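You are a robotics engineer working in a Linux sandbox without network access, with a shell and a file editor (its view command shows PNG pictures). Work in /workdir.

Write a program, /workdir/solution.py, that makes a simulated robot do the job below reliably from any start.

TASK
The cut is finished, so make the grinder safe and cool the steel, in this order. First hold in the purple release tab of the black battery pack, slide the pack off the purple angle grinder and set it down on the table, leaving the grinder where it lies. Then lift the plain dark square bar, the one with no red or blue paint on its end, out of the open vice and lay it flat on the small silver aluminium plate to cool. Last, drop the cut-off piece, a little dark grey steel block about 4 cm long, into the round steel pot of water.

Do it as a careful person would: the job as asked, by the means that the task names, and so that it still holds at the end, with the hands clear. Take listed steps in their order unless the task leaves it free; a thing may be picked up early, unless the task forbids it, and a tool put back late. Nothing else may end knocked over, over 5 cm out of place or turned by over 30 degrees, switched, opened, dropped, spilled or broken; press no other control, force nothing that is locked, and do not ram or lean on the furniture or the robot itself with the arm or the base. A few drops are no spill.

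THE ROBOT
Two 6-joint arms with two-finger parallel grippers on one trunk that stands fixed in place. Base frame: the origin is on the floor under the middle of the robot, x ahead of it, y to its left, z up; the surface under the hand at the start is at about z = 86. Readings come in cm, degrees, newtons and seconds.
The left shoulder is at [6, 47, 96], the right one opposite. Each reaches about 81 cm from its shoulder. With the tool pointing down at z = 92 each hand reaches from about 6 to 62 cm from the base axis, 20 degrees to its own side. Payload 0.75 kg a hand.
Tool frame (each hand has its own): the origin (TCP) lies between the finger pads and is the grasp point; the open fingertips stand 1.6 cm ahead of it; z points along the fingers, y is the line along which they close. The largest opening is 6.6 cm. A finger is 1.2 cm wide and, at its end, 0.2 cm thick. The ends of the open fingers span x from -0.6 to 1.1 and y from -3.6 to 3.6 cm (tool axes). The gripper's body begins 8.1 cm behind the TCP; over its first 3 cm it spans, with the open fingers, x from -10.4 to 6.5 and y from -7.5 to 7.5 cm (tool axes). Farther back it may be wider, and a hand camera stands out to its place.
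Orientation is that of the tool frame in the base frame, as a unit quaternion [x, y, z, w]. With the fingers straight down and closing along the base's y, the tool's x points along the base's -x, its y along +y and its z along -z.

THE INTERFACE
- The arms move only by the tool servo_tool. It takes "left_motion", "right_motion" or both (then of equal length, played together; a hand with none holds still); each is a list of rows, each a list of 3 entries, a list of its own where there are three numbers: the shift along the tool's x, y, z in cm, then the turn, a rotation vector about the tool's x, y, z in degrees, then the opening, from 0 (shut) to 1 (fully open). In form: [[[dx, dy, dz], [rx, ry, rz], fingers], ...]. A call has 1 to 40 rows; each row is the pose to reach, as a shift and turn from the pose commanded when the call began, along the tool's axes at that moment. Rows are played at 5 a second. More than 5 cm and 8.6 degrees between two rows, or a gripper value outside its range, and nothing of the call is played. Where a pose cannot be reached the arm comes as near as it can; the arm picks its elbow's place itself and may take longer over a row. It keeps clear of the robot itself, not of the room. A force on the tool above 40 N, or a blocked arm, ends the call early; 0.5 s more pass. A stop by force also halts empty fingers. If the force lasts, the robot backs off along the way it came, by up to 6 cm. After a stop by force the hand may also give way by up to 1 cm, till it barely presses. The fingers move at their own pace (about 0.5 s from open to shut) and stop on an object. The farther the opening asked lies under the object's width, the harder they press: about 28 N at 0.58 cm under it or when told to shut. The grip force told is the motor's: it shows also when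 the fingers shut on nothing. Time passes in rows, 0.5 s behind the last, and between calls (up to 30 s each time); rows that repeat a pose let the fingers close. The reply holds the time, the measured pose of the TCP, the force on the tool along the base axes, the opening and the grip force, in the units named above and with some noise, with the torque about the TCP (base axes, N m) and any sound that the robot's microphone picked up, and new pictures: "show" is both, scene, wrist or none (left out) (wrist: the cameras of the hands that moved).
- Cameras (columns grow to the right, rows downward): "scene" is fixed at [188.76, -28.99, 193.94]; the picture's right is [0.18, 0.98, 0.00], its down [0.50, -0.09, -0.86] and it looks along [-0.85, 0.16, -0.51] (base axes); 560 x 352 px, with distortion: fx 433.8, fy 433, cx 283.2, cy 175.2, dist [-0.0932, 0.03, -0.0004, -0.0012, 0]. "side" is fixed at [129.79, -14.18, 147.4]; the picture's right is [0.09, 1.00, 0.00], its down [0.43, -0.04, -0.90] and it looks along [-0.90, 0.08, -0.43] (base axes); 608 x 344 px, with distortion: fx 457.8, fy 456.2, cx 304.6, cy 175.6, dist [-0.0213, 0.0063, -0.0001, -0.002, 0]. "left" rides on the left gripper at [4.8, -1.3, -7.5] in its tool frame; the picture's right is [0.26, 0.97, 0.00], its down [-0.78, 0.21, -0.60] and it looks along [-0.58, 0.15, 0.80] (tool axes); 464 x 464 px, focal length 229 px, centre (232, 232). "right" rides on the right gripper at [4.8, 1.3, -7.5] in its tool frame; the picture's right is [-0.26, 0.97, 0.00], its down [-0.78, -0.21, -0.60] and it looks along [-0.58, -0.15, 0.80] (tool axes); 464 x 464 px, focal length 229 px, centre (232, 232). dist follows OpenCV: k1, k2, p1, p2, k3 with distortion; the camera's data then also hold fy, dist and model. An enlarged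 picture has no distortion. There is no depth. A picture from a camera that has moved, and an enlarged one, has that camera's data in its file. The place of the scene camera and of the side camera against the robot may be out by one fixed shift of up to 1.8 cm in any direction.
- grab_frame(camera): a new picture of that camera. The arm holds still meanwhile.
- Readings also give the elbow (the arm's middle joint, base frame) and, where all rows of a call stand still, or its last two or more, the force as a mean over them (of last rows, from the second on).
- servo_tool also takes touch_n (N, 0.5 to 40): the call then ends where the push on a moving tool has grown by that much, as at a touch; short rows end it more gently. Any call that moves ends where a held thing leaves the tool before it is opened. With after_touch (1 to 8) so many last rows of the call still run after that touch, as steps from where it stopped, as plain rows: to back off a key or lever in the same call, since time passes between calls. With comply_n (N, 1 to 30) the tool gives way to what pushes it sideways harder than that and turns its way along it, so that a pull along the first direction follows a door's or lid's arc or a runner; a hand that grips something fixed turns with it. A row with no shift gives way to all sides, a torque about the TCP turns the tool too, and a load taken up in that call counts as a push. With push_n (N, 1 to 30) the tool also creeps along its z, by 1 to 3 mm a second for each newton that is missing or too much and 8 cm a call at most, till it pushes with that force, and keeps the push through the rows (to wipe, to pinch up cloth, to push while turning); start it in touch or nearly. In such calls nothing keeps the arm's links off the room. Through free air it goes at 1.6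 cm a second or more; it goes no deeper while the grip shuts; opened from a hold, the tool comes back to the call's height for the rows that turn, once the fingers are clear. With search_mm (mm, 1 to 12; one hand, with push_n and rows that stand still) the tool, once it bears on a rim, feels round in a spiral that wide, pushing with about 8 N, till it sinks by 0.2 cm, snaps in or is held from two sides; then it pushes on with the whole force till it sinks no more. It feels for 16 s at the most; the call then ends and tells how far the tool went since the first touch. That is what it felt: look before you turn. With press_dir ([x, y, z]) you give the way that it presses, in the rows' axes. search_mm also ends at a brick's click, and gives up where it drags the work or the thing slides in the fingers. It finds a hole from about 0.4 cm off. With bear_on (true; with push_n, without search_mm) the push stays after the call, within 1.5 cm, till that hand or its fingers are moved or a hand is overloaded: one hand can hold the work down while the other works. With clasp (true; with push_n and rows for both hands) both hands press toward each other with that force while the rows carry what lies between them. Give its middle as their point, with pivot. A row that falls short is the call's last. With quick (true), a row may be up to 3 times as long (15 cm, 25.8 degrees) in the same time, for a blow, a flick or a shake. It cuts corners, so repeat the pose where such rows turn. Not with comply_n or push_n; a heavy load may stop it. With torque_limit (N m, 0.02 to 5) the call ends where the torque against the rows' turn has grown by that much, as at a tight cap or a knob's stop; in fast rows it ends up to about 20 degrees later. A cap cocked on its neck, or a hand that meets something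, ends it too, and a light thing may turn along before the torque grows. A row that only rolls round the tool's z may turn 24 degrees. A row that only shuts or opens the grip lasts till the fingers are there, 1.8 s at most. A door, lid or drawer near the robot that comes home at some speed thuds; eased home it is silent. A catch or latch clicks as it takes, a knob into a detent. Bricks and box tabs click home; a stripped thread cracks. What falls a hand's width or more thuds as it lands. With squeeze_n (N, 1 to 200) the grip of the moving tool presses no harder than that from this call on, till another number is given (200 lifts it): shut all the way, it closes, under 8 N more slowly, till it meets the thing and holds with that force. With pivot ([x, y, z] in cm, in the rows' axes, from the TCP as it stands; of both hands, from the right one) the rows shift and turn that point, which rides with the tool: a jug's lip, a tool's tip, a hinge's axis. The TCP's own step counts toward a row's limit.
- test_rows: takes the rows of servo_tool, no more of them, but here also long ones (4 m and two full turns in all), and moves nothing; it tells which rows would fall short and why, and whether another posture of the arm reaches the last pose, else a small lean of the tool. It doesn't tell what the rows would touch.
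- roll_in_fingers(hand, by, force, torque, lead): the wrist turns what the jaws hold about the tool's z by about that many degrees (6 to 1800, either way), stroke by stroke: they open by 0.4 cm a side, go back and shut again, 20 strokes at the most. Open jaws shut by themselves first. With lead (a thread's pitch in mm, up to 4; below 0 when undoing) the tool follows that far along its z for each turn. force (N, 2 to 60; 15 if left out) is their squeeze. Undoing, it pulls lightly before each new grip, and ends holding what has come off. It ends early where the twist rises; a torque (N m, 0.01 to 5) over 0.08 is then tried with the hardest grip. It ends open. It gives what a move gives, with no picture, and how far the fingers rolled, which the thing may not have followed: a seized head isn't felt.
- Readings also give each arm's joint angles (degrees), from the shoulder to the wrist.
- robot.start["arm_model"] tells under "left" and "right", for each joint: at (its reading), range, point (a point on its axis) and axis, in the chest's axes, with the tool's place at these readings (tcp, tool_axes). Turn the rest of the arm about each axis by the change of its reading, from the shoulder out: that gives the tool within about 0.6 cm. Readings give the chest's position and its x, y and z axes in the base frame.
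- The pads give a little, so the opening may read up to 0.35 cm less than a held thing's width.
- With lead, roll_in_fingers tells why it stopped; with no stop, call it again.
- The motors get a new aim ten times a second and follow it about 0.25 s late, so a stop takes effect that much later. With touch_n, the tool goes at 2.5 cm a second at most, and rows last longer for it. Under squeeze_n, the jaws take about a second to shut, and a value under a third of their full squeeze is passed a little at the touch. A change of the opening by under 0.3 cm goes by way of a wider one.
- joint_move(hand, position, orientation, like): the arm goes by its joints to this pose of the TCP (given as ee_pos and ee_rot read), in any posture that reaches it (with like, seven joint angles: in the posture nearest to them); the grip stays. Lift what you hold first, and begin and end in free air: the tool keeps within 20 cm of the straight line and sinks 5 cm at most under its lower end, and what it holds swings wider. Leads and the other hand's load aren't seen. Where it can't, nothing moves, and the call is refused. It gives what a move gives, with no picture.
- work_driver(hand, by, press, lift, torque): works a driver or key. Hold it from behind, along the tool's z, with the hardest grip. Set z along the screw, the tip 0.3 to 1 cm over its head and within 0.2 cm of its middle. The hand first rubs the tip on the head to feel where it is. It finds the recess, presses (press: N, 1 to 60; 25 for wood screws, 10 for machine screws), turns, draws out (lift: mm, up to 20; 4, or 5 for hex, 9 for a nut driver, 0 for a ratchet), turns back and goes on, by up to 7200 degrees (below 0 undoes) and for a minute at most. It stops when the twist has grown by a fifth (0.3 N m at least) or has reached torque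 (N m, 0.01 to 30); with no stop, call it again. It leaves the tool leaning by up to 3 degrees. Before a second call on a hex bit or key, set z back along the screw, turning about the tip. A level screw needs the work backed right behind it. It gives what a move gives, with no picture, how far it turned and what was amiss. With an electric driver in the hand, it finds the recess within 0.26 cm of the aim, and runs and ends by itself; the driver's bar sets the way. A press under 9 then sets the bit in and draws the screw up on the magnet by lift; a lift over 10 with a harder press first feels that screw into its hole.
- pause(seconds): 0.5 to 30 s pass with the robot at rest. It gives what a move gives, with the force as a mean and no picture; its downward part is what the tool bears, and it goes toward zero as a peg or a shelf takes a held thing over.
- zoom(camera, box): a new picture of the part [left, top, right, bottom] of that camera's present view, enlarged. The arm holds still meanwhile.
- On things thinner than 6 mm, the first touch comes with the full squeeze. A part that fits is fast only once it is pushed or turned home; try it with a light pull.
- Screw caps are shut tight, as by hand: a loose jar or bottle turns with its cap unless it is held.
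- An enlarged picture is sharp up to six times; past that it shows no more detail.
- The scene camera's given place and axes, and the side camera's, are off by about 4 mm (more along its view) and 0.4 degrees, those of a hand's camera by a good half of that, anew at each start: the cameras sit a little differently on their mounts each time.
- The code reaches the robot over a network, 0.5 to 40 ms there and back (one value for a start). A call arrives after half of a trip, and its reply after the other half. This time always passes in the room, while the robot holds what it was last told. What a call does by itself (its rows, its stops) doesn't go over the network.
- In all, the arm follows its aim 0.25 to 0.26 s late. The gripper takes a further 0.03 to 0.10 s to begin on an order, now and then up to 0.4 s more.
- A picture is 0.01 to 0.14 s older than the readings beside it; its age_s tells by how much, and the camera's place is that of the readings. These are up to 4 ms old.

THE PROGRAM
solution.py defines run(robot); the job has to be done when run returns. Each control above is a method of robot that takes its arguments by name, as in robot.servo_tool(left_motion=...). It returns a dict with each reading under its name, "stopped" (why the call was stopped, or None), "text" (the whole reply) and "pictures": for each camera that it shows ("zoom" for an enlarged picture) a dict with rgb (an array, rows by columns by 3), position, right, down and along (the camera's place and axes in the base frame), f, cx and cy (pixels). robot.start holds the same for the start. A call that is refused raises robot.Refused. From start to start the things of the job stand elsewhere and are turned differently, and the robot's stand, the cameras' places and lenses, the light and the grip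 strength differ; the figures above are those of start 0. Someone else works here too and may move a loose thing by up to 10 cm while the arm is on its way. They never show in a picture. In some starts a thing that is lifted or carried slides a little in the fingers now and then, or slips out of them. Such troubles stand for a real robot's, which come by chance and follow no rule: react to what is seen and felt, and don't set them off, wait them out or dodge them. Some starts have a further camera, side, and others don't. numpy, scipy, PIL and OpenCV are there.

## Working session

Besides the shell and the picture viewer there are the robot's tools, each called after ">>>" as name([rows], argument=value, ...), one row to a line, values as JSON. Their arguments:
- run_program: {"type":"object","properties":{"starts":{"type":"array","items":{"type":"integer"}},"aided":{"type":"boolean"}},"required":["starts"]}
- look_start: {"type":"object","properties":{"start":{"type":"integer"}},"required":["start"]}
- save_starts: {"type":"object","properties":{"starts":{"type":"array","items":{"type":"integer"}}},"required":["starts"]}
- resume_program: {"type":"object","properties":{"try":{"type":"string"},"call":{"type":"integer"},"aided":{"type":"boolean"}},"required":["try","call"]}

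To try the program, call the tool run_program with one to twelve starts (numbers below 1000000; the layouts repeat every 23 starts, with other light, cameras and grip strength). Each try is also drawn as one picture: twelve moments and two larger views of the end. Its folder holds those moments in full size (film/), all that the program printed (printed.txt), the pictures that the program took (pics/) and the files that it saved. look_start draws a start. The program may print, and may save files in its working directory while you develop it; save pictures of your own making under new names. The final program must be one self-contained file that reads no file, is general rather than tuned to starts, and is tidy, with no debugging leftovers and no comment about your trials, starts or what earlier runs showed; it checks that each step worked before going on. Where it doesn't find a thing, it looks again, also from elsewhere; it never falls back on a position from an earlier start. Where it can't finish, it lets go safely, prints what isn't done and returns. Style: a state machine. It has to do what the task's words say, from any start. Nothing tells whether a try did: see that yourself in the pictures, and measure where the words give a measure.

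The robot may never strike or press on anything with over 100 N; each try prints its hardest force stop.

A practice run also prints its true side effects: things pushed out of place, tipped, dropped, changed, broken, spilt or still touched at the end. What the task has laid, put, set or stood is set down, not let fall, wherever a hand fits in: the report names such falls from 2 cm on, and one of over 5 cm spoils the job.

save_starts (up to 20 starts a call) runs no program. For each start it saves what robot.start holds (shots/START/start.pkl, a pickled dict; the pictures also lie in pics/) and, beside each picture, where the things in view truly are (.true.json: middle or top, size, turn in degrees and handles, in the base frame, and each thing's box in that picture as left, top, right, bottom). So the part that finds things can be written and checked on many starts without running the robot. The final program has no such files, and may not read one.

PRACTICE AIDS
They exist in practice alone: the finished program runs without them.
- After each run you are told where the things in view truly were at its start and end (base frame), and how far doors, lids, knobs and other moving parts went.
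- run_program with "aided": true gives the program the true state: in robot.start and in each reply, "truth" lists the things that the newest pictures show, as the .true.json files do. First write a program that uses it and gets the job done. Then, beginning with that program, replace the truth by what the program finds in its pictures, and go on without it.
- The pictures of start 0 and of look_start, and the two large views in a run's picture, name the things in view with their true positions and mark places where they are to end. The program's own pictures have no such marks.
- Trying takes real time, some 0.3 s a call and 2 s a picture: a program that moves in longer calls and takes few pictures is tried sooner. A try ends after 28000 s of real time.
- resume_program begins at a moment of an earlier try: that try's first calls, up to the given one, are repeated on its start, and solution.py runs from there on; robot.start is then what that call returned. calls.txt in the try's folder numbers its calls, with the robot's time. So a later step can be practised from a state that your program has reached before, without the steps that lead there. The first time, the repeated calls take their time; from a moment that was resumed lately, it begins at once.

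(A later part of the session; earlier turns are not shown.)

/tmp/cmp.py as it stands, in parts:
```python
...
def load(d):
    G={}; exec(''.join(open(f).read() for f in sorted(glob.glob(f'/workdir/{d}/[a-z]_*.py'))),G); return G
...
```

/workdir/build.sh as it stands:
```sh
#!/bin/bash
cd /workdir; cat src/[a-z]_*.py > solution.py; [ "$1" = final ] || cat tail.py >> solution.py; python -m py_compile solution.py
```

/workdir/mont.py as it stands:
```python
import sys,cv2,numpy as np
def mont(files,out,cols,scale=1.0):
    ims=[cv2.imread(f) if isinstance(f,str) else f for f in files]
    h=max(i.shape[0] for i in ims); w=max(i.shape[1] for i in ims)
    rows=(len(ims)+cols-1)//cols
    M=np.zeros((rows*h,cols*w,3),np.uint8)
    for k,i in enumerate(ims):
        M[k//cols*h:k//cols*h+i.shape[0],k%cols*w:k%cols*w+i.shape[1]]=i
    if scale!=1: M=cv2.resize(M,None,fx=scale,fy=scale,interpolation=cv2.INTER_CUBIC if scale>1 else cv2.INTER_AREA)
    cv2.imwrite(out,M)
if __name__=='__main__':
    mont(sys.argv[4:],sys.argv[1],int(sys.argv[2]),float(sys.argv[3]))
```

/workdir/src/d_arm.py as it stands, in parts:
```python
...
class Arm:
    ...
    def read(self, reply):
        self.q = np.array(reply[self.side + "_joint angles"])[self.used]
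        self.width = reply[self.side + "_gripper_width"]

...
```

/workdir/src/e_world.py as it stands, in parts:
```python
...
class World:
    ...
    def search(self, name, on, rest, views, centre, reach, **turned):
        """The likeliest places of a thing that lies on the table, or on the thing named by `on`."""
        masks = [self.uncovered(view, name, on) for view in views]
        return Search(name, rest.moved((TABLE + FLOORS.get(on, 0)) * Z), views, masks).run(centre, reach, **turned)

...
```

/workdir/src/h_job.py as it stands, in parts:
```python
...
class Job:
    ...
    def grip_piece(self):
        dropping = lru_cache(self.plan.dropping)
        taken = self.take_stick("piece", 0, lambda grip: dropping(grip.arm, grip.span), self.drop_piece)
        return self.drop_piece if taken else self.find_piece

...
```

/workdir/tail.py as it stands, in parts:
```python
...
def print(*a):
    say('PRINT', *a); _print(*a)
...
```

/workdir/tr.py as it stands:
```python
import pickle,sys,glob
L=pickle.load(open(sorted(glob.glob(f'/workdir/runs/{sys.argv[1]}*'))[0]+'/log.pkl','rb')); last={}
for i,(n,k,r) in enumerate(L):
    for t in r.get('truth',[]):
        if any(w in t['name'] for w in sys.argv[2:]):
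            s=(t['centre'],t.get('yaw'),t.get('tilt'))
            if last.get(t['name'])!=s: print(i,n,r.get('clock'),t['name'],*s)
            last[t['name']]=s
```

View /workdir/v/m.png

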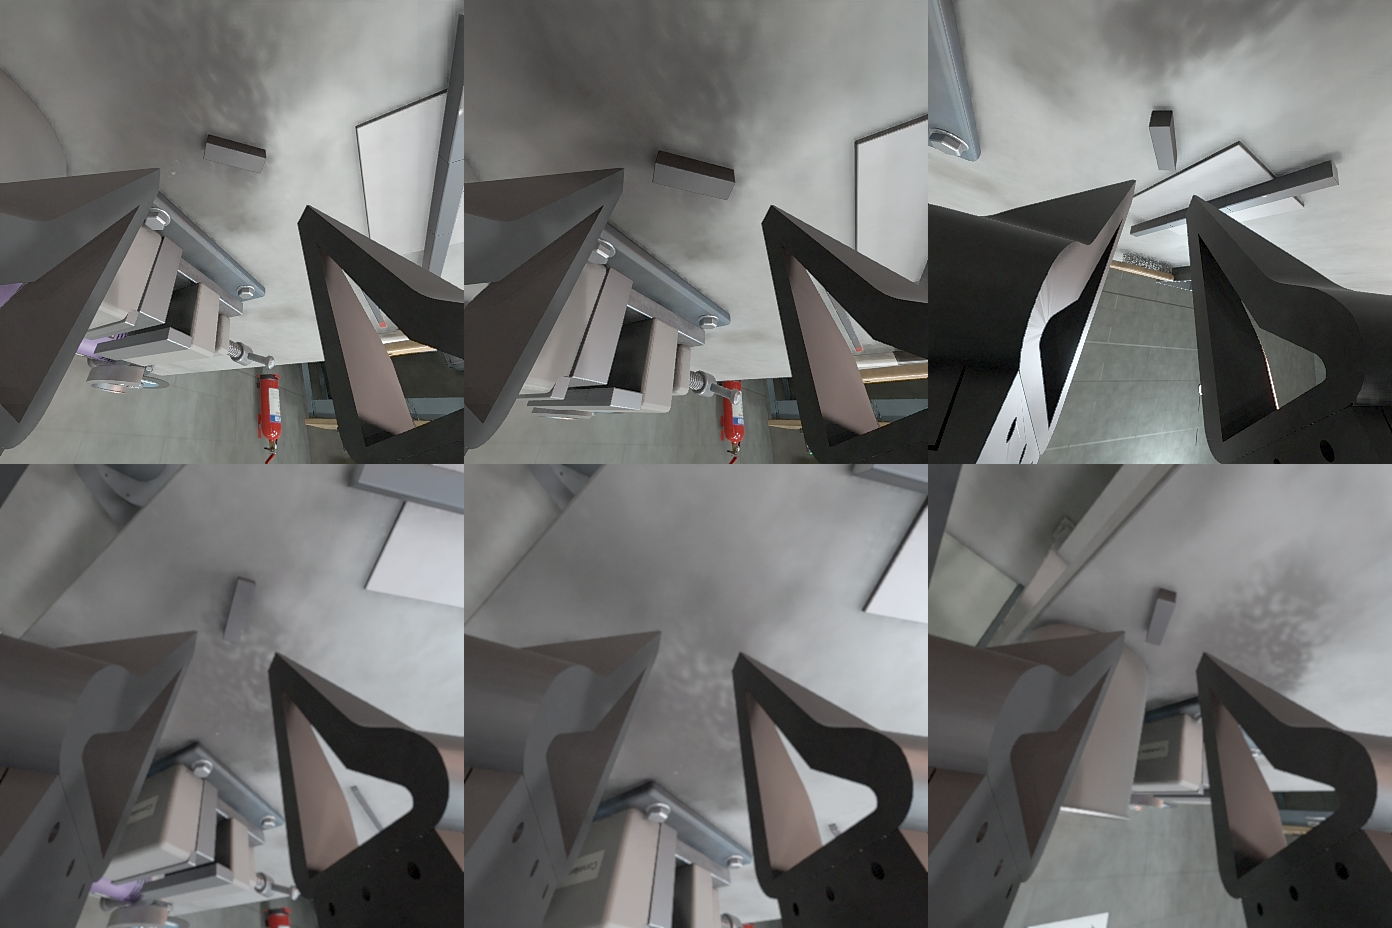

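>>> run_program(starts=[210,211,212,213,214,215,216,217,218,219])

```text
start 210: the program ran to its end; ended at 238 s after 120 calls; force stops 0; side effects: none; picture: runs/044_start210/film.png
truly, at the start (base frame, cm): angle grinder middle [52.4, -24.7, 90.8], turned 0.0 degrees; square steel bar middle [47.6, 2.5, 95.1], turned 90.0 degrees; aluminium coupon middle [38.4, 27.3, 86.2], turned 172.0 degrees; steel sample middle [38.4, 10.5, 86.6], turned 120.0 degrees; quench pot middle [33.0, 0.0, 92.5], turned 90.0 degrees; battery release tab middle [35.5, -20.5, 96.2], turned to -0.0 degrees (shut 0.0, open 14.0); battery pack middle [38.3, -20.5, 92.1], turned 0.0 degrees; ear defenders middle [40.0, 70.0, 90.1], turned 90.0 degrees; vice jaw middle [54.0, 0.0, 92.5], slid to 3.0 (shut 0.0, open 3.2)
truly, at the end (base frame, cm): angle grinder middle [52.8, -24.6, 90.8], turned 0.0 degrees; square steel bar middle [37.9, 27.6, 87.0], turned 39.0 degrees; aluminium coupon middle [38.1, 27.6, 86.2], turned 174.0 degrees; steel sample middle [32.8, 0.5, 87.0], turned 120.0 degrees; quench pot middle [33.0, 0.0, 92.5], turned 90.0 degrees; battery release tab middle [32.5, -31.7, 95.3], turned to -0.0 degrees (shut 0.0, open 14.0); battery pack middle [35.3, -31.6, 91.2], turned 0.0 degrees; ear defenders middle [40.0, 70.0, 90.1], turned 90.0 degrees
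truly, parts that move: battery release tab turns from 0 (shut) to 14 (open) degrees: -0 at the start, -0 to 14 on the way, -0 at the end; vice jaw slides from 0 (shut) to 32 (open) mm: 30 at the start, 30 to 30 on the way, 30 at the end; grinder switch slides from 0 (shut) to 12 (open) mm: 0 at the start, 0 to 0 on the way, 0 at the end; cut-off disc turns from 0 (shut) to 360 (open) degrees: 0 at the start, 0 to 0 on the way, -0 at the end; vice screw handle turns from 0 (shut) to 2880 (open) degrees: 2700 at the start, 2700 to 2700 on the way, 2700 at the end

start 211: the program ran to its end; ended at 251 s after 126 calls; force stops 0; side effects: none; picture: runs/044_start211/film.png
truly, at the start (base frame, cm): angle grinder middle [52.4, -24.7, 90.8], turned 0.0 degrees; square steel bar middle [47.6, 2.5, 95.1], turned 90.0 degrees; aluminium coupon middle [43.1, 33.2, 86.2], turned 97.0 degrees; steel sample middle [35.0, 15.3, 86.6], turned -30.0 degrees; quench pot middle [33.0, 0.0, 92.5], turned 90.0 degrees; battery release tab middle [35.5, -20.5, 96.2], turned to -0.0 degrees (shut 0.0, open 14.0); battery pack middle [38.3, -20.5, 92.1], turned 0.0 degrees; ear defenders middle [40.0, 70.0, 90.1], turned 90.0 degrees; vice jaw middle [54.0, 0.0, 92.5], slid to 3.0 (shut 0.0, open 3.2)
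truly, at the end (base frame, cm): angle grinder middle [52.7, -24.6, 90.8], turned 0.0 degrees; square steel bar middle [43.0, 33.1, 87.0], turned 99.0 degrees; aluminium coupon middle [42.7, 33.0, 86.2], turned 99.0 degrees; steel sample middle [32.4, 1.0, 87.0], turned -60.0 degrees; quench pot middle [33.0, 0.0, 92.5], turned 90.0 degrees; battery release tab middle [36.4, -32.4, 95.3], turned to -0.0 degrees (shut 0.0, open 14.0); battery pack middle [39.2, -32.4, 91.2], turned 1.0 degrees; ear defenders middle [40.0, 70.0, 90.1], turned 90.0 degrees
truly, parts that move: battery release tab turns from 0 (shut) to 14 (open) degrees: -0 at the start, -0 to 14 on the way, -0 at the end; vice jaw slides from 0 (shut) to 32 (open) mm: 30 at the start, 30 to 30 on the way, 30 at the end; grinder switch slides from 0 (shut) to 12 (open) mm: 0 at the start, 0 to 0 on the way, 0 at the end; cut-off disc turns from 0 (shut) to 360 (open) degrees: 0 at the start, 0 to 0 on the way, 0 at the end; vice screw handle turns from 0 (shut) to 2880 (open) degrees: 2700 at the start, 2700 to 2700 on the way, 2700 at the end

start 212: the program ran to its end; ended at 249 s after 128 calls; force stops 0; side effects: none; picture: runs/044_start212/film.png
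truly, at the start (base frame, cm): angle grinder middle [52.4, -24.7, 90.8], turned 0.0 degrees; square steel bar middle [47.6, 2.5, 95.1], turned 90.0 degrees; aluminium coupon middle [42.0, 30.0, 86.2], turned -53.0 degrees; steel sample middle [30.9, 12.7, 86.6], turned 156.0 degrees; quench pot middle [33.0, 0.0, 92.5], turned 90.0 degrees; battery release tab middle [35.5, -20.5, 96.2], turned to -0.0 degrees (shut 0.0, open 14.0); battery pack middle [38.3, -20.5, 92.1], turned 0.0 degrees; vice jaw middle [54.0, 0.0, 92.5], slid to 3.0 (shut 0.0, open 3.2)
truly, at the end (base frame, cm): angle grinder middle [52.7, -24.6, 90.8], turned 0.0 degrees; square steel bar middle [42.3, 29.8, 87.0], turned 128.0 degrees; aluminium coupon middle [42.0, 29.7, 86.2], turned -52.0 degrees; steel sample middle [32.9, 0.2, 87.0], turned 143.0 degrees; quench pot middle [33.0, 0.0, 92.5], turned 90.0 degrees; battery release tab middle [33.2, -32.2, 95.3], turned to -0.0 degrees (shut 0.0, open 14.0); battery pack middle [36.0, -32.2, 91.2], turned 0.0 degrees; ear defenders middle [40.0, 70.0, 90.1], turned 90.0 degrees
truly, parts that move: battery release tab turns from 0 (shut) to 14 (open) degrees: -0 at the start, -0 to 14 on the way, -0 at the end; vice jaw slides from 0 (shut) to 32 (open) mm: 30 at the start, 30 to 30 on the way, 30 at the end; grinder switch slides from 0 (shut) to 12 (open) mm: 0 at the start, 0 to 0 on the way, 0 at the end; cut-off disc turns from 0 (shut) to 360 (open) degrees: 0 at the start, 0 to 0 on the way, 0 at the end; vice screw handle turns from 0 (shut) to 2880 (open) degrees: 2700 at the start, 2700 to 2700 on the way, 2700 at the end

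start 213: the program ran to its end; ended at 252 s after 121 calls; force stops 0; side effects: none; picture: runs/044_start213/film.png
truly, at the start (base frame, cm): angle grinder middle [52.4, -24.7, 90.8], turned 0.0 degrees; square steel bar middle [47.6, 2.5, 95.1], turned 90.0 degrees; aluminium coupon middle [48.0, 21.3, 86.2], turned -54.0 degrees; steel sample middle [36.9, 11.1, 86.6], turned -76.0 degrees; quench pot middle [33.0, 0.0, 92.5], turned 90.0 degrees; battery release tab middle [35.5, -20.5, 96.2], turned to -0.0 degrees (shut 0.0, open 14.0); battery pack middle [38.3, -20.5, 92.1], turned 0.0 degrees; grinder switch middle [54.6, -23.9, 89.6], slid to 0.0 (shut 0.0, open 1.2); ear defenders middle [40.0, 70.0, 90.1], turned 90.0 degrees; vice jaw middle [54.0, 0.0, 92.5], slid to 3.0 (shut 0.0, open 3.2); cut-off disc middle [65.4, -20.5, 94.3], turned to 0.0 degrees (shut 0.0, open 360.0)
truly, at the end (base frame, cm): angle grinder middle [52.9, -24.5, 90.8], turned 0.0 degrees; square steel bar middle [48.7, 21.6, 87.0], turned 126.0 degrees; aluminium coupon middle [48.8, 21.7, 86.2], turned -57.0 degrees; steel sample middle [32.9, 0.4, 87.0], turned -86.0 degrees; quench pot middle [33.0, 0.0, 92.5], turned 90.0 degrees; battery release tab middle [34.1, -31.8, 95.3], turned to -0.0 degrees (shut 0.0, open 14.0); battery pack middle [36.9, -31.8, 91.2], turned 1.0 degrees; ear defenders middle [40.0, 70.0, 90.1], turned 90.0 degrees
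truly, parts that move: battery release tab turns from 0 (shut) to 14 (open) degrees: -0 at the start, -0 to 14 on the way, -0 at the end; grinder switch slides from 0 (shut) to 12 (open) mm: 0 at the start, 0 to 0 on the way, 0 at the end; vice jaw slides from 0 (shut) to 32 (open) mm: 30 at the start, 30 to 30 on the way, 30 at the end; cut-off disc turns from 0 (shut) to 360 (open) degrees: 0 at the start, 0 to 0 on the way, 0 at the end; vice screw handle turns from 0 (shut) to 2880 (open) degrees: 2700 at the start, 2700 to 2700 on the way, 2700 at the end

start 214: the program ran to its end; ended at 226 s after 116 calls; force stops 0; side effects: none; picture: runs/044_start214/film.png
truly, at the start (base frame, cm): angle grinder middle [52.4, -24.7, 90.8], turned 0.0 degrees; square steel bar middle [47.6, 2.5, 95.1], turned 90.0 degrees; aluminium coupon middle [37.0, 24.1, 86.2], turned -167.0 degrees; steel sample middle [38.0, 10.1, 86.6], turned 66.0 degrees; quench pot middle [33.0, 0.0, 92.5], turned 90.0 degrees; battery release tab middle [35.5, -20.5, 96.2], turned to -0.0 degrees (shut 0.0, open 14.0); battery pack middle [38.3, -20.5, 92.1], turned 0.0 degrees; grinder switch middle [54.6, -23.9, 89.6], slid to 0.0 (shut 0.0, open 1.2); ear defenders middle [40.0, 70.0, 90.1], turned 90.0 degrees; vice jaw middle [54.0, 0.0, 92.5], slid to 3.0 (shut 0.0, open 3.2); cut-off disc middle [65.4, -20.5, 94.3], turned to 0.0 degrees (shut 0.0, open 360.0)
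truly, at the end (base frame, cm): angle grinder middle [52.8, -24.6, 90.8], turned 0.0 degrees; square steel bar middle [36.7, 24.7, 87.0], turned 14.0 degrees; aluminium coupon middle [36.9, 24.7, 86.2], turned -164.0 degrees; steel sample middle [32.7, 0.5, 87.0], turned 96.0 degrees; quench pot middle [33.0, 0.0, 92.5], turned 90.0 degrees; battery release tab middle [33.9, -31.7, 95.3], turned to -0.0 degrees (shut 0.0, open 14.0); battery pack middle [36.6, -31.7, 91.2], turned 0.0 degrees; ear defenders middle [40.0, 70.0, 90.1], turned 90.0 degrees
truly, parts that move: battery release tab turns from 0 (shut) to 14 (open) degrees: -0 at the start, -0 to 14 on the way, -0 at the end; grinder switch slides from 0 (shut) to 12 (open) mm: 0 at the start, 0 to 0 on the way, 0 at the end; vice jaw slides from 0 (shut) to 32 (open) mm: 30 at the start, 30 to 30 on the way, 30 at the end; cut-off disc turns from 0 (shut) to 360 (open) degrees: 0 at the start, 0 to 0 on the way, -0 at the end; vice screw handle turns from 0 (shut) to 2880 (open) degrees: 2700 at the start, 2700 to 2700 on the way, 2700 at the end

start 215: the program ran to its end; ended at 235 s after 118 calls; force stops 0; side effects: none; picture: runs/044_start215/film.png
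truly, at the start (base frame, cm): angle grinder middle [52.4, -24.7, 90.8], turned 0.0 degrees; square steel bar middle [47.6, 2.5, 95.1], turned 90.0 degrees; aluminium coupon middle [39.0, 33.5, 86.2], turned 140.0 degrees; steel sample middle [38.2, 12.7, 86.6], turned -120.0 degrees; quench pot middle [33.0, 0.0, 92.5], turned 90.0 degrees; battery release tab middle [35.5, -20.5, 96.2], turned to -0.0 degrees (shut 0.0, open 14.0); battery pack middle [38.3, -20.5, 92.1], turned 0.0 degrees; ear defenders middle [40.0, 70.0, 90.1], turned 90.0 degrees; vice jaw middle [54.0, 0.0, 92.5], slid to 3.0 (shut 0.0, open 3.2)
truly, at the end (base frame, cm): angle grinder middle [52.8, -24.5, 90.8], turned 0.0 degrees; square steel bar middle [39.7, 33.8, 87.0], turned 126.0 degrees; aluminium coupon middle [40.0, 33.9, 86.2], turned 138.0 degrees; steel sample middle [33.0, 0.0, 87.0], turned -100.0 degrees; quench pot middle [33.0, 0.0, 92.5], turned 90.0 degrees; battery release tab middle [36.8, -32.2, 95.3], turned to -0.0 degrees (shut 0.0, open 14.0); battery pack middle [39.6, -32.2, 91.2], turned 0.0 degrees; ear defenders middle [40.0, 70.0, 90.1], turned 90.0 degrees
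truly, parts that move: battery release tab turns from 0 (shut) to 14 (open) degrees: -0 at the start, -0 to 14 on the way, -0 at the end; vice jaw slides from 0 (shut) to 32 (open) mm: 30 at the start, 30 to 30 on the way, 30 at the end; grinder switch slides from 0 (shut) to 12 (open) mm: 0 at the start, 0 to 0 on the way, 0 at the end; cut-off disc turns from 0 (shut) to 360 (open) degrees: 0 at the start, 0 to 0 on the way, 0 at the end; vice screw handle turns from 0 (shut) to 2880 (open) degrees: 2700 at the start, 2700 to 2700 on the way, 2700 at the end

start 216: the program ran to its end; ended at 244 s after 120 calls; force stops 0; side effects: none; picture: runs/044_start216/film.png
truly, at the start (base frame, cm): angle grinder middle [52.4, -24.7, 90.8], turned 0.0 degrees; square steel bar middle [47.6, 2.5, 95.1], turned 90.0 degrees; aluminium coupon middle [41.9, 35.0, 86.2], turned 85.0 degrees; steel sample middle [29.8, 12.6, 86.6], turned -42.0 degrees; quench pot middle [33.0, 0.0, 92.5], turned 90.0 degrees; vice jaw middle [54.0, 0.0, 92.5], slid to 3.0 (shut 0.0, open 3.2); battery pack middle [38.3, -20.5, 92.1], turned 0.0 degrees
truly, at the end (base frame, cm): angle grinder middle [52.7, -24.6, 90.8], turned 0.0 degrees; square steel bar middle [41.8, 35.7, 87.0], turned 86.0 degrees; aluminium coupon middle [41.5, 34.9, 86.2], turned 87.0 degrees; steel sample middle [33.7, -0.1, 87.0], turned -43.0 degrees; quench pot middle [33.0, 0.0, 92.5], turned 90.0 degrees; battery release tab middle [33.0, -32.3, 95.3], turned to -0.0 degrees (shut 0.0, open 14.0); battery pack middle [35.7, -32.2, 91.2], turned 1.0 degrees; ear defenders middle [40.0, 70.0, 90.1], turned 90.0 degrees
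truly, parts that move: vice jaw slides from 0 (shut) to 32 (open) mm: 30 at the start, 30 to 30 on the way, 30 at the end; battery release tab turns from 0 (shut) to 14 (open) degrees: -0 at the start, -0 to 14 on the way, -0 at the end; cut-off disc turns from 0 (shut) to 360 (open) degrees: 0 at the start, 0 to 0 on the way, -0 at the end; vice screw handle turns from 0 (shut) to 2880 (open) degrees: 2700 at the start, 2700 to 2700 on the way, 2700 at the end; grinder switch slides from 0 (shut) to 12 (open) mm: 0 at the start, 0 to 0 on the way, 0 at the end

start 217: the program ran to its end; ended at 251 s after 123 calls; force stops 0; side effects: none; picture: runs/044_start217/film.png
truly, at the start (base frame, cm): angle grinder middle [52.4, -34.7, 90.8], turned 0.0 degrees; square steel bar middle [47.6, -7.5, 95.1], turned 90.0 degrees; aluminium coupon middle [51.2, 21.6, 86.2], turned 50.0 degrees; steel sample middle [33.5, 15.0, 86.6], turned 58.0 degrees; quench pot middle [33.0, -10.0, 92.5], turned 90.0 degrees; battery release tab middle [35.5, -30.5, 96.2], turned to -0.0 degrees (shut 0.0, open 14.0); battery pack middle [38.3, -30.5, 92.1], turned 0.0 degrees; ear defenders middle [40.0, 60.0, 90.1], turned 90.0 degrees; vice jaw middle [54.0, -10.0, 92.5], slid to 3.0 (shut 0.0, open 3.2)
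truly, at the end (base frame, cm): angle grinder middle [53.0, -34.6, 90.8], turned 0.0 degrees; square steel bar middle [50.8, 21.7, 87.0], turned 67.0 degrees; aluminium coupon middle [50.8, 21.8, 86.2], turned 52.0 degrees; steel sample middle [34.8, -13.0, 87.0], turned 125.0 degrees; quench pot middle [33.0, -10.0, 92.5], turned 90.0 degrees; battery release tab middle [34.6, -41.6, 95.3], turned to -0.0 degrees (shut 0.0, open 14.0); battery pack middle [37.4, -41.6, 91.2], turned 0.0 degrees; ear defenders middle [40.0, 60.0, 90.1], turned 90.0 degrees
truly, parts that move: battery release tab turns from 0 (shut) to 14 (open) degrees: -0 at the start, -0 to 14 on the way, -0 at the end; vice jaw slides from 0 (shut) to 32 (open) mm: 30 at the start, 30 to 30 on the way, 30 at the end; cut-off disc turns from 0 (shut) to 360 (open) degrees: 0 at the start, 0 to 0 on the way, 0 at the end; vice screw handle turns from 0 (shut) to 2880 (open) degrees: 2700 at the start, 2700 to 2700 on the way, 2700 at the end; grinder switch slides from 0 (shut) to 12 (open) mm: 0 at the start, 0 to 0 on the way, 0 at the end

start 218: the program ran to its end; ended at 308 s after 149 calls; force stops 0; side effects: none; picture: runs/044_start218/film.png
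truly, at the start (base frame, cm): angle grinder middle [52.4, -24.7, 90.8], turned 0.0 degrees; square steel bar middle [47.6, 2.5, 95.1], turned 90.0 degrees; aluminium coupon middle [52.6, 30.9, 86.2], turned 92.0 degrees; steel sample middle [43.9, 9.5, 86.6], turned -50.0 degrees; quench pot middle [33.0, 0.0, 92.5], turned 90.0 degrees; battery release tab middle [35.5, -20.5, 96.2], turned to -0.0 degrees (shut 0.0, open 14.0); battery pack middle [38.3, -20.5, 92.1], turned 0.0 degrees; vice jaw middle [54.0, 0.0, 92.5], slid to 3.0 (shut 0.0, open 3.2)
truly, at the end (base frame, cm): angle grinder middle [53.0, -24.5, 90.8], turned 0.0 degrees; square steel bar middle [52.8, 30.5, 87.0], turned 92.0 degrees; aluminium coupon middle [52.1, 30.8, 86.2], turned 94.0 degrees; steel sample middle [32.9, 0.1, 87.0], turned -60.0 degrees; quench pot middle [33.0, 0.0, 92.5], turned 90.0 degrees; battery release tab middle [35.0, -33.3, 95.3], turned to -0.0 degrees (shut 0.0, open 14.0); battery pack middle [37.7, -33.3, 91.2], turned 1.0 degrees
truly, parts that move: battery release tab turns from 0 (shut) to 14 (open) degrees: -0 at the start, -0 to 14 on the way, -0 at the end; vice jaw slides from 0 (shut) to 32 (open) mm: 30 at the start, 30 to 30 on the way, 30 at the end; cut-off disc turns from 0 (shut) to 360 (open) degrees: 0 at the start, 0 to 0 on the way, -0 at the end; vice screw handle turns from 0 (shut) to 2880 (open) degrees: 2700 at the start, 2700 to 2700 on the way, 2700 at the end; grinder switch slides from 0 (shut) to 12 (open) mm: 0 at the start, 0 to 0 on the way, 0 at the end
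grip_piece: the load has left the fingers
grip_piece: the load has left the fingers

start 219: the program ran to its end; ended at 326 s after 154 calls; force stops 0; side effects: none; picture: runs/044_start219/film.png
truly, at the start (base frame, cm): angle grinder middle [57.4, -29.7, 90.8], turned 0.0 degrees; square steel bar middle [52.6, -2.5, 95.1], turned 90.0 degrees; aluminium coupon middle [57.8, 27.7, 86.2], turned 113.0 degrees; steel sample middle [34.9, 5.7, 86.6], turned 18.0 degrees; quench pot middle [38.0, -5.0, 92.5], turned 90.0 degrees; battery release tab middle [40.5, -25.5, 96.2], turned to -0.0 degrees (shut 0.0, open 14.0); battery pack middle [43.3, -25.5, 92.1], turned 0.0 degrees; ear defenders middle [45.0, 65.0, 90.1], turned 90.0 degrees; vice jaw middle [59.0, -5.0, 92.5], slid to 3.0 (shut 0.0, open 3.2)
truly, at the end (base frame, cm): angle grinder middle [57.8, -29.6, 90.8], turned 0.0 degrees; square steel bar middle [58.0, 27.7, 87.0], turned 112.0 degrees; aluminium coupon middle [58.4, 27.9, 86.2], turned 111.0 degrees; steel sample middle [37.2, -4.8, 87.0], turned 8.0 degrees; quench pot middle [38.0, -5.0, 92.5], turned 90.0 degrees; battery release tab middle [38.3, -37.0, 95.3], turned to -0.0 degrees (shut 0.0, open 14.0); battery pack middle [41.1, -37.0, 91.2], turned 0.0 degrees; ear defenders middle [45.0, 65.0, 90.1], turned 90.0 degrees
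truly, parts that move: battery release tab turns from 0 (shut) to 14 (open) degrees: -0 at the start, -0 to 14 on the way, -0 at the end; vice jaw slides from 0 (shut) to 32 (open) mm: 30 at the start, 30 to 30 on the way, 30 at the end; cut-off disc turns from 0 (shut) to 360 (open) degrees: 0 at the start, 0 to 0 on the way, 0 at the end; vice screw handle turns from 0 (shut) to 2880 (open) degrees: 2700 at the start, 2700 to 2700 on the way, 2700 at the end; grinder switch slides from 0 (shut) to 12 (open) mm: 0 at the start, 0 to 0 on the way, 0 at the end
grip_piece: the fingers shut to 0.0 cm, which is no proper grip on the piece
grip_piece: the load has left the fingers
```

```bash
cd /workdir && cp solution.py final_043.py && ./build.sh
```

```text
(no output)
```

>>> run_program(starts=[218,219], aided=true)

```text
start 218: the program ran to its end; ended at 249 s after 119 calls; force stops 0; side effects: none; picture: runs/045_start218/film.png
truly, at the start (base frame, cm): angle grinder middle [52.4, -24.7, 90.8], turned 0.0 degrees; square steel bar middle [47.6, 2.5, 95.1], turned 90.0 degrees; aluminium coupon middle [52.6, 30.9, 86.2], turned 92.0 degrees; steel sample middle [43.9, 9.5, 86.6], turned -50.0 degrees; quench pot middle [33.0, 0.0, 92.5], turned 90.0 degrees; battery release tab middle [35.5, -20.5, 96.2], turned to -0.0 degrees (shut 0.0, open 14.0); battery pack middle [38.3, -20.5, 92.1], turned 0.0 degrees; vice jaw middle [54.0, 0.0, 92.5], slid to 3.0 (shut 0.0, open 3.2)
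truly, at the end (base frame, cm): angle grinder middle [53.0, -24.5, 90.8], turned 0.0 degrees; square steel bar middle [52.6, 30.4, 87.0], turned 93.0 degrees; aluminium coupon middle [52.1, 30.8, 86.2], turned 94.0 degrees; steel sample middle [33.5, -1.4, 87.0], turned -68.0 degrees; quench pot middle [33.0, 0.0, 92.5], turned 90.0 degrees; battery release tab middle [34.3, -33.4, 95.3], turned to -0.0 degrees (shut 0.0, open 14.0); battery pack middle [37.1, -33.3, 91.2], turned 0.0 degrees
truly, parts that move: battery release tab turns from 0 (shut) to 14 (open) degrees: -0 at the start, -0 to 14 on the way, -0 at the end; vice jaw slides from 0 (shut) to 32 (open) mm: 30 at the start, 30 to 30 on the way, 30 at the end; cut-off disc turns from 0 (shut) to 360 (open) degrees: 0 at the start, 0 to 0 on the way, 0 at the end; vice screw handle turns from 0 (shut) to 2880 (open) degrees: 2700 at the start, 2700 to 2700 on the way, 2700 at the end; grinder switch slides from 0 (shut) to 12 (open) mm: 0 at the start, 0 to 0 on the way, 0 at the end

start 219: the program ran to its end; ended at 396 s after 190 calls; force stops 0; side effects: none; picture: runs/045_start219/film.png
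truly, at the start (base frame, cm): angle grinder middle [57.4, -29.7, 90.8], turned 0.0 degrees; square steel bar middle [52.6, -2.5, 95.1], turned 90.0 degrees; aluminium coupon middle [57.8, 27.7, 86.2], turned 113.0 degrees; steel sample middle [34.9, 5.7, 86.6], turned 18.0 degrees; quench pot middle [38.0, -5.0, 92.5], turned 90.0 degrees; battery release tab middle [40.5, -25.5, 96.2], turned to -0.0 degrees (shut 0.0, open 14.0); battery pack middle [43.3, -25.5, 92.1], turned 0.0 degrees; ear defenders middle [45.0, 65.0, 90.1], turned 90.0 degrees; vice jaw middle [59.0, -5.0, 92.5], slid to 3.0 (shut 0.0, open 3.2)
truly, at the end (base frame, cm): angle grinder middle [57.9, -29.5, 90.8], turned -1.0 degrees; square steel bar middle [57.7, 27.6, 87.0], turned 114.0 degrees; aluminium coupon middle [57.7, 27.7, 86.2], turned 113.0 degrees; steel sample middle [41.6, -5.3, 87.0], turned -112.0 degrees; quench pot middle [38.0, -5.0, 92.5], turned 90.0 degrees; battery release tab middle [41.4, -37.0, 95.3], turned to -0.0 degrees (shut 0.0, open 14.0); battery pack middle [44.1, -37.0, 91.2], turned 0.0 degrees; ear defenders middle [45.0, 65.0, 90.1], turned 90.0 degrees
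truly, parts that move: battery release tab turns from 0 (shut) to 14 (open) degrees: -0 at the start, -0 to 14 on the way, -0 at the end; vice jaw slides from 0 (shut) to 32 (open) mm: 30 at the start, 30 to 30 on the way, 30 at the end; cut-off disc turns from 0 (shut) to 360 (open) degrees: 0 at the start, 0 to 0 on the way, 0 at the end; vice screw handle turns from 0 (shut) to 2880 (open) degrees: 2700 at the start, 2700 to 2700 on the way, 2700 at the end; grinder switch slides from 0 (shut) to 12 (open) mm: 0 at the start, 0 to 0 on the way, 0 at the end
grip_piece: stopped in row 6 (left hand): the held thing left the tool; the commanded pose is now the measured one
grip_piece: stopped in row 6 (right hand): the held thing left the tool; the commanded pose is now the measured one
grip_piece: stopped in row 6 (left hand): the held thing left the tool; the commanded pose is now the measured one
The piece was let go inside the pot, but does not show under the water
```

```bash
cd /workdir && cp final_043.py solution.py; for s in 218 219; do echo "### $s"; sed -n '/== grip_piece/,/== drop_piece/p' runs/045_start$s/out.txt | grep -v 'view\|firm\|raised\|leads' | cut -c1-170; python tr.py 045_start$s sample | head -12; done
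```

```text
### 218
== grip_piece call 83 t 274
   grip ('left', array([-1.2 ,  0.  ,  1.85]), array([ 0.,  0., -1.]), array([-1.,  0.,  0.]), np.float64(3.4000000000000004))
   go left [42.71 10.15 94.85] z [ 0.  0. -1.] q [46. 35. 59. -2. 85. -1.] err [ 0.17 -0.13  0.66]
      line 87 [42.74 10.12 90.85] err [ 0.07  0.15 -0.03] [-0.11 -0.09 -0.03] F [ 4.5 -4.9  6. ] w 3.34
      line 89 [42.74 10.11 87.85] err [-0.   -0.04 -0.24] [0.26 0.23 0.06] F [ 4.8 -4.6  5.6] w 3.34
      grip 0 1.10
      line 91 [42.76 10.06 90.56] err [-0.09 -0.06 -0.21] [-0.14  0.28 -0.04] F [-2.8  4.1 -9.5] w 1.10
   held [('steel sa', [44.0, 9.5, 89.4], 0)]
      line 92 [42.7  10.   94.35] err [-0.05  0.12 -0.15] [ 0.21 -0.07  0.15] F [ -3.4   2.5 -10.7] w 1.10
== drop_piece call 92 t 301
0 start 0.0 steel sample [43.9, 9.5, 86.6] -50.0 0
90 servo_tool 188.9 steel sample [44.1, 9.5, 86.6] -48.0 0
91 servo_tool 191.2 steel sample [44.0, 9.5, 89.4] -48.0 0
92 servo_tool 193.0 steel sample [44.0, 9.6, 93.2] -48.0 0
95 servo_tool 200.5 steel sample [33.2, 0.1, 105.7] -59.0 9
96 servo_tool 201.9 steel sample [33.2, 0.0, 103.1] -59.0 9
100 servo_tool 205.5 steel sample [33.7, -0.7, 98.5] -60.0 7
104 servo_tool 208.8 steel sample [33.8, -1.2, 95.8] -60.0 6
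105 servo_tool 210.8 steel sample [33.5, -1.4, 87.0] -68.0 0
### 219
== grip_piece call 84 t 267
   grip ('left', array([0.  , 0.  , 1.96]), array([-0.  , -0.41, -0.91]), array([-0.  , -0.91,  0.41]), np.float64(6.2))
   go left [33.7   8.2  94.35] z [ 0.13 -0.39 -0.91] q [ 52.  12. 100.   9.  45. 152.] err [-0.21 -0.02  0.29]
      line 88 [34.23  6.66 90.7 ] err [ 0.11 -0.03 -0.22] [-0.02  0.11 -0.08] F [-7.1 11.7  2.1] w 6.16
      line 90 [34.26  6.67 90.7 ] err [-0.17  0.27 -0.66] [0.74 0.54 0.06] F [  9.2 -11.5  -3.8] w 6.16
      line 91 [34.26  6.67 90.7 ] err [-0.06 -0.    0.02] [-0.11  0.03 -0.3 ] F [ 1.1 -0.1 -8.4] w 6.16
      line 92 [34.65  5.51 87.96] err [ 0.02 -0.21  0.23] [-0.5  -0.01  0.01] F [-7.6 11.2  2.6] w 6.16
      line 93 [34.65  5.51 87.96] err [-0.11  0.01 -0.07] [0.01 0.39 0.23] F [-2.7  2.   3.4] w 6.16
      grip 0 3.88
      line 95 [34.61  5.57 90.8 ] err [ 0.1  -0.06 -0.1 ] [-0.06 -0.26 -0.14] F [-0.3 -0.4 -9. ] w 3.88
   held [('steel sa', [34.9, 5.6, 89.5], 0)]
   ! 96 stopped in row 6 (left hand): the held thing left the tool; the commanded pose is now the measured one None
PRINT grip_piece: stopped in row 6 (left hand): the held thing left the tool; the commanded pose is now the measured one
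== recover call 96 t 302
      grip 6.20 6.24
   let go
== find_piece call 98 t 305
   go left [ 34.06  10.74 106.26] z [-0.   -0.34 -0.94] q [ 47.   7.  80.  12.  75. 133.] err [-0.    0.17  1.28]
   sees piece True 0.79 [-0.27 -0.14 -0.02]
== grip_piece call 102 t 313
   grip ('right', array([0.  , 0.  , 1.84]), array([ 0.67,  0.  , -0.74]), array([-0.74,  0.  , -0.67]), np.float64(3.4000000000000004))
   go right [ 27.21  -3.41 107.85] z [ 0.17  0.3  -0.94] q [65. 11. 74. -1. 73.  5.] err [-0.12  0.07  0.03]
   grip ('right', array([0.  , 0.  , 1.84]), array([ 0.67,  0.  , -0.74]), array([-0.74,  0.  , -0.67]), np.float64(3.4000000000000004))
   go right [29.25  7.26 93.04] z [ 0.66  0.13 -0.74] q [ 80.  40.  65. -43.  64.  84.] err [-0.45  0.28  0.03]
      line 112 [31.89  7.81 90.07] err [-0.05  0.11 -0.18] [0.36 0.32 0.08] F [ -6.7 -19.4   1.6] w 3.42
      line 114 [31.89  7.82 90.07] err [-0.14  0.15  0.03] [-0.18 -0.09  0.41] F [ 0.5 -2.8 -4.2] w 3.42
      line 115 [31.89  7.82 90.07] err [-0.    0.01 -0.16] [-0.27  0.01  0.48] F [ 4.9 24.1 -3.3] w 3.42
      line 116 [33.87  8.2  87.84] err [-0.03  0.21 -0.09] [ 0.04 -0.08  0.18] F [ -6.7 -19.8   2.3] w 3.42
      grip 0 1.11
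      line 118 [33.95  8.54 90.85] err [ 0.21  0.02 -0.13] [ 0.23  0.35 -0.13] F [ 0.1  0.8 -9.3] w 1.11
   held [('steel sa', [34.3, 8.7, 89.4], 90)]
   ! 119 stopped in row 6 (right hand): the held thing left the tool; the commanded pose is now the measured one None
PRINT grip_piece: stopped in row 6 (right hand): the held thing left the tool; the commanded pose is now the measured one
== recover call 119 t 359
      grip 3.40 3.42
   let go
== find_piece call 121 t 363
   go right [ 22.7    2.77 103.85] z [ 0.3   0.17 -0.94] q [ 77.  22.  63. -14.  79.  47.] err [-0.08 -0.33  1.61]
   sees piece True 0.75 [-0.26 -0.03 -0.27]
== grip_piece call 125 t 370
   grip ('left', array([0.  , 0.  , 1.96]), array([-0.41,  0.  , -0.91]), array([-0.91,  0.  ,  0.41]), np.float64(3.4000000000000004))
   go left [ 33.54  11.6  106.28] z [ 0.  0. -1.] q [ 53.  18.  66.  -2.  96. -40.] err [-0.17 -0.1  -0.19]
   grip ('left', array([0.  , 0.  , 1.96]), array([-0.41, -0.  , -0.91]), array([ 0.91,  0.  , -0.41]), np.float64(3.4000000000000004))
   go left [35.55 10.09 94.35] z [-0.29 -0.29 -0.91] q [  43.   25.   81.   22.   76. -102.] err [-0.28 -0.28 -0.03]
      line 135 [34.4   8.95 90.7 ] err [ 0.21  0.11 -0.23] [-0.32  0.18  0.12] F [ 1.6 -0.1  6.2] w 3.45
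      line 137 [34.4   8.95 90.7 ] err [-0.08 -0.05 -0.17] [ 0.05  0.11 -0.39] F [ 2.3 -1.4 -7.5] w 3.45
      line 138 [33.53  8.09 87.96] err [-0.33 -0.31  0.11] [-0.51  0.01 -0.06] F [ 2.2 -2.6  5.9] w 3.45
      line 139 [33.53  8.09 87.96] err [-0.2  -0.22 -0.1 ] [0.2  0.02 0.11] F [-12.9  12.2  -0.4] w 3.45
      grip 0 1.09
      line 141 [33.51  7.93 90.9 ] err [ 0.14  0.02 -0.12] [0.21 0.08 0.14] F [-1.2 -0.9 -9. ] w 1.09
   held [('steel sa', [34.0, 8.1, 89.4], 178)]
   ! 142 stopped in row 6 (left hand): the held thing left the tool; the commanded pose is now the measured one None
PRINT grip_piece: stopped in row 6 (left hand): the held thing left the tool; the commanded pose is now the measured one
== recover call 142 t 420
      grip 3.40 3.39
   let go
== find_piece call 144 t 424
   go left [ 34.95  12.69 106.28] z [ 0.  0. -1.] q [ 51.  16.  65.  -3.  96. -42.] err [-0.12  0.21  1.44]
   sees piece True 0.86 [-0.23  0.    0.48]
== grip_piece call 148 t 433
   grip ('left', array([0.  , 0.  , 1.94]), array([-0.21, -0.  , -0.98]), array([ 0.98,  0.  , -0.21]), np.float64(3.4000000000000004))
   go left [35.43  9.7  94.79] z [-0.15 -0.14 -0.98] q [ 48.  23.  78.  10.  77. -94.] err [ 0.01 -0.08  1.41]
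      line 151 [34.82  9.13 90.87] err [ 0.    0.15 -0.15] [-0.08  0.08  0.03] F [ 1.5 -1.2  6.8] w 3.39
      line 153 [34.82  9.14 90.87] err [ 0.03  0.12 -0.14] [0.09 0.01 0.07] F [-11.5  12.7  -1.9] w 3.39
      line 154 [34.36  8.71 87.94] err [-0.03 -0.15 -0.02] [ 0.1   0.08 -0.13] F [ 2.4 -1.7  5.4] w 3.39
      grip 0 1.12
      line 156 [34.32  8.54 90.93] err [-0.14  0.03 -0.3 ] [ 0.18 -0.16 -0.17] F [ 0.8  0.6 -8.8] w 1.12
   held [('steel sa', [34.5, 8.7, 89.4], 180)]
      line 157 [34.78  9.12 94.54] err [-0.27 -0.21  0.01] [ 0.12 -0.17 -0.37] F [ 0.8 -2.1 -8.3] w 1.12
== drop_piece call 157 t 455
0 start 0.0 steel sample [34.9, 5.7, 86.6] 18.0 0
94 servo_tool 191.5 steel sample [34.8, 5.7, 86.6] 18.0 0
95 servo_tool 193.9 steel sample [34.9, 5.6, 89.5] 18.0 0
96 servo_tool 195.7 steel sample [34.1, 8.2, 86.6] 11.0 90
117 servo_tool 241.7 steel sample [34.1, 8.7, 86.6] 11.0 90
118 servo_tool 244.0 steel sample [34.3, 8.7, 89.4] 11.0 90
119 servo_tool 245.9 steel sample [33.8, 8.1, 86.6] 45.0 180
141 servo_tool 294.1 steel sample [34.0, 8.1, 89.4] 45.0 178
142 servo_tool 296.0 steel sample [34.6, 8.7, 86.6] 43.0 180
156 servo_tool 322.3 steel sample [34.5, 8.7, 89.4] 43.0 180
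157 servo_tool 324.0 steel sample [34.8, 9.1, 93.3] 43.0 180
159 zoom None steel sample [34.9, 9.1, 93.3] 43.0 180
```

```bash
cd /workdir && python - <<'EOF'
import cv2,numpy as np,glob,json
from mont import mont
ims=[]
for r in ('044_start219','044_start218'):
    l=sorted(glob.glob(f'runs/{r}/pics/*_left.png')+glob.glob(f'runs/{r}/pics/*_right.png'))
    l=[x for x in l if int(x.split('/')[-1][:3])>95][:9]
    for x in l:
        im=(255*(cv2.imread(x)/255.)**.6).astype('u1'); j=json.load(open(x[:-4]+'.json'))
        print(x.split('/')[1],x.split('/')[-1],np.round(j.get('position',0),1))
        cv2.putText(im,r[-3:]+' '+x.split('/')[-1][:3],(5,30),0,1,(0,0,255),2); ims.append(im)
mont(ims,'v/m.png',6,0.55)
EOF
```

```text
044_start219 106_left.png [ 34.5   6.8 103.7]
044_start219 108_left.png [35.1  5.1 99.7]
044_start219 127_right.png [ 15.1  -3.  113.6]
044_start219 129_right.png [18.7  5.6 95.1]
044_start219 132_right.png [21.8  5.6 91.9]
044_start219 144_right.png [ 15.6  -2.8 113.5]
044_start219 147_right.png [20.4  6.8 97.2]
044_start219 149_right.png [22.9  6.8 93.6]
044_start219 161_right.png [ 30.   -3.6 110.2]
044_start218 108_left.png [ 38.8  12.4 102.4]
044_start218 110_left.png [39.  12.6 98.1]
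044_start218 123_left.png [ 33.9  23.8 109.7]
044_start218 126_left.png [ 39.   13.2 102.2]
044_start218 128_left.png [38.7 12.9 98.3]
044_start218 138_left.png [ 28.2  16.9 109.5]
044_start218 141_left.png [ 38.9  12.4 102.3]
044_start218 143_left.png [39.  12.5 98.3]
044_start218 155_left.png [ 27.6   5.5 110.7]
```

View /workdir/v/m.png

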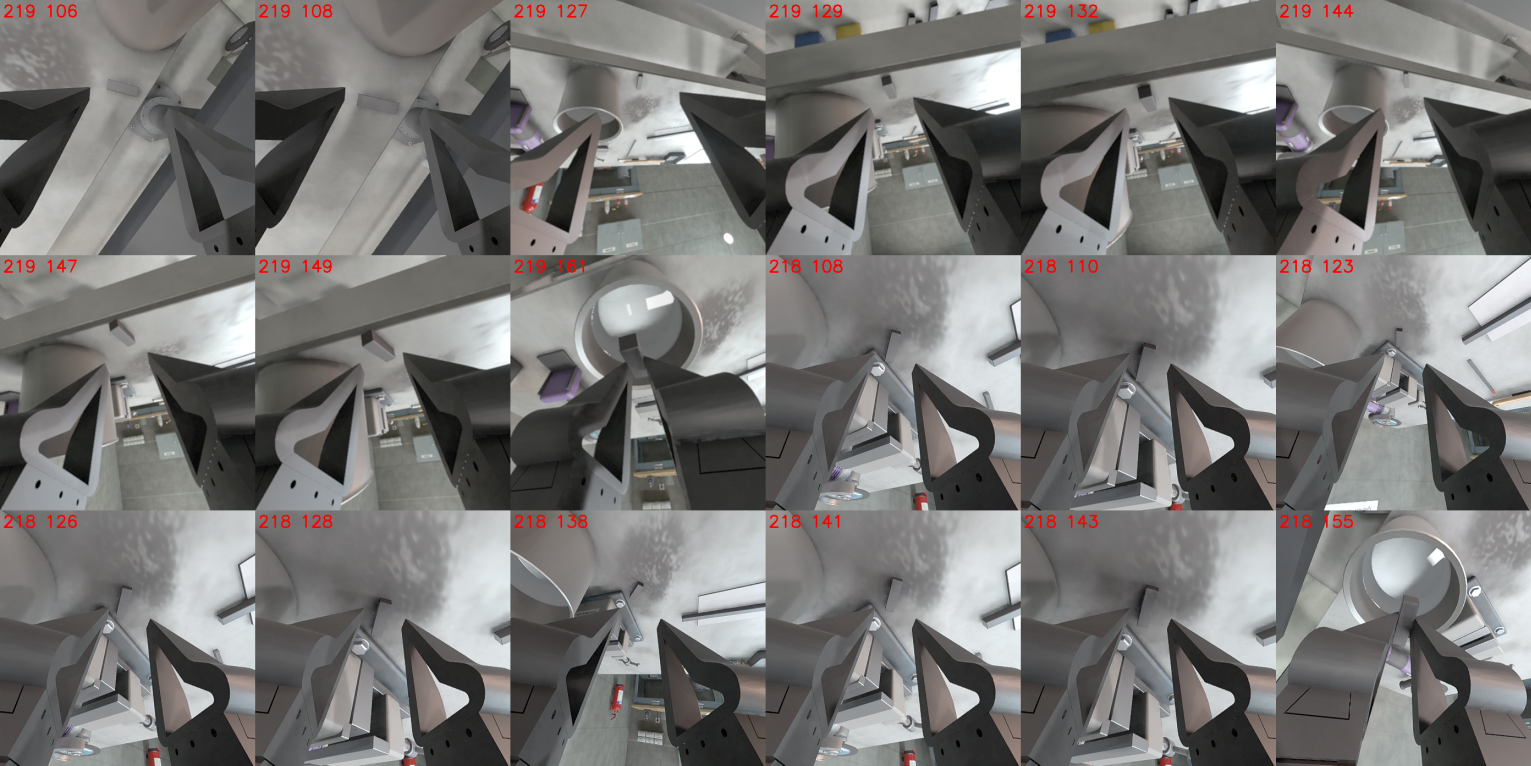

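```bash
cd /workdir && python - <<'EOF'
import glob,re,collections
C=collections.Counter()
for d in sorted(glob.glob('runs/0[2-9]*/out.txt')):
    t=open(d).read()
    for seg in re.findall(r'== grip_piece.*?(?=\n==|\Z)',t,re.S):
        g=re.findall(r"   grip \('(\w+)', array\(\[ *([-\d.]+) *,.*?array\(\[(.*?)\]\).*np.float64\(([\d.]+)\)",seg)
        w=re.search(r'grip 0 ([\d.]+)',seg); p=re.search(r'PRINT grip_piece: (.{0,34})',seg)
        if not g or not (w or (p and 'round' in p.group(1))): continue
        kind='ends' if float(g[-1][3])>5 else 'across %.1f'%abs(float(g[-1][1]))
        res=re.sub(r'row \d+ \(.*','row',p.group(1)) if p else 'ok'
        C[kind,res]+=1
        if p and 'stopped' not in res: print(d,kind,res)
for k in sorted(C): print(k,C[k])
EOF
```

```text
runs/025_start28/out.txt across 0.0 the fingers shut to 0.0 cm, which 
('across 0.0', 'ok') 48
('across 0.0', 'stopped in row') 6
('across 0.0', 'the fingers shut to 0.0 cm, which ') 1
('across 1.2', 'ok') 7
('ends', 'ok') 9
('ends', 'stopped in row') 2
```

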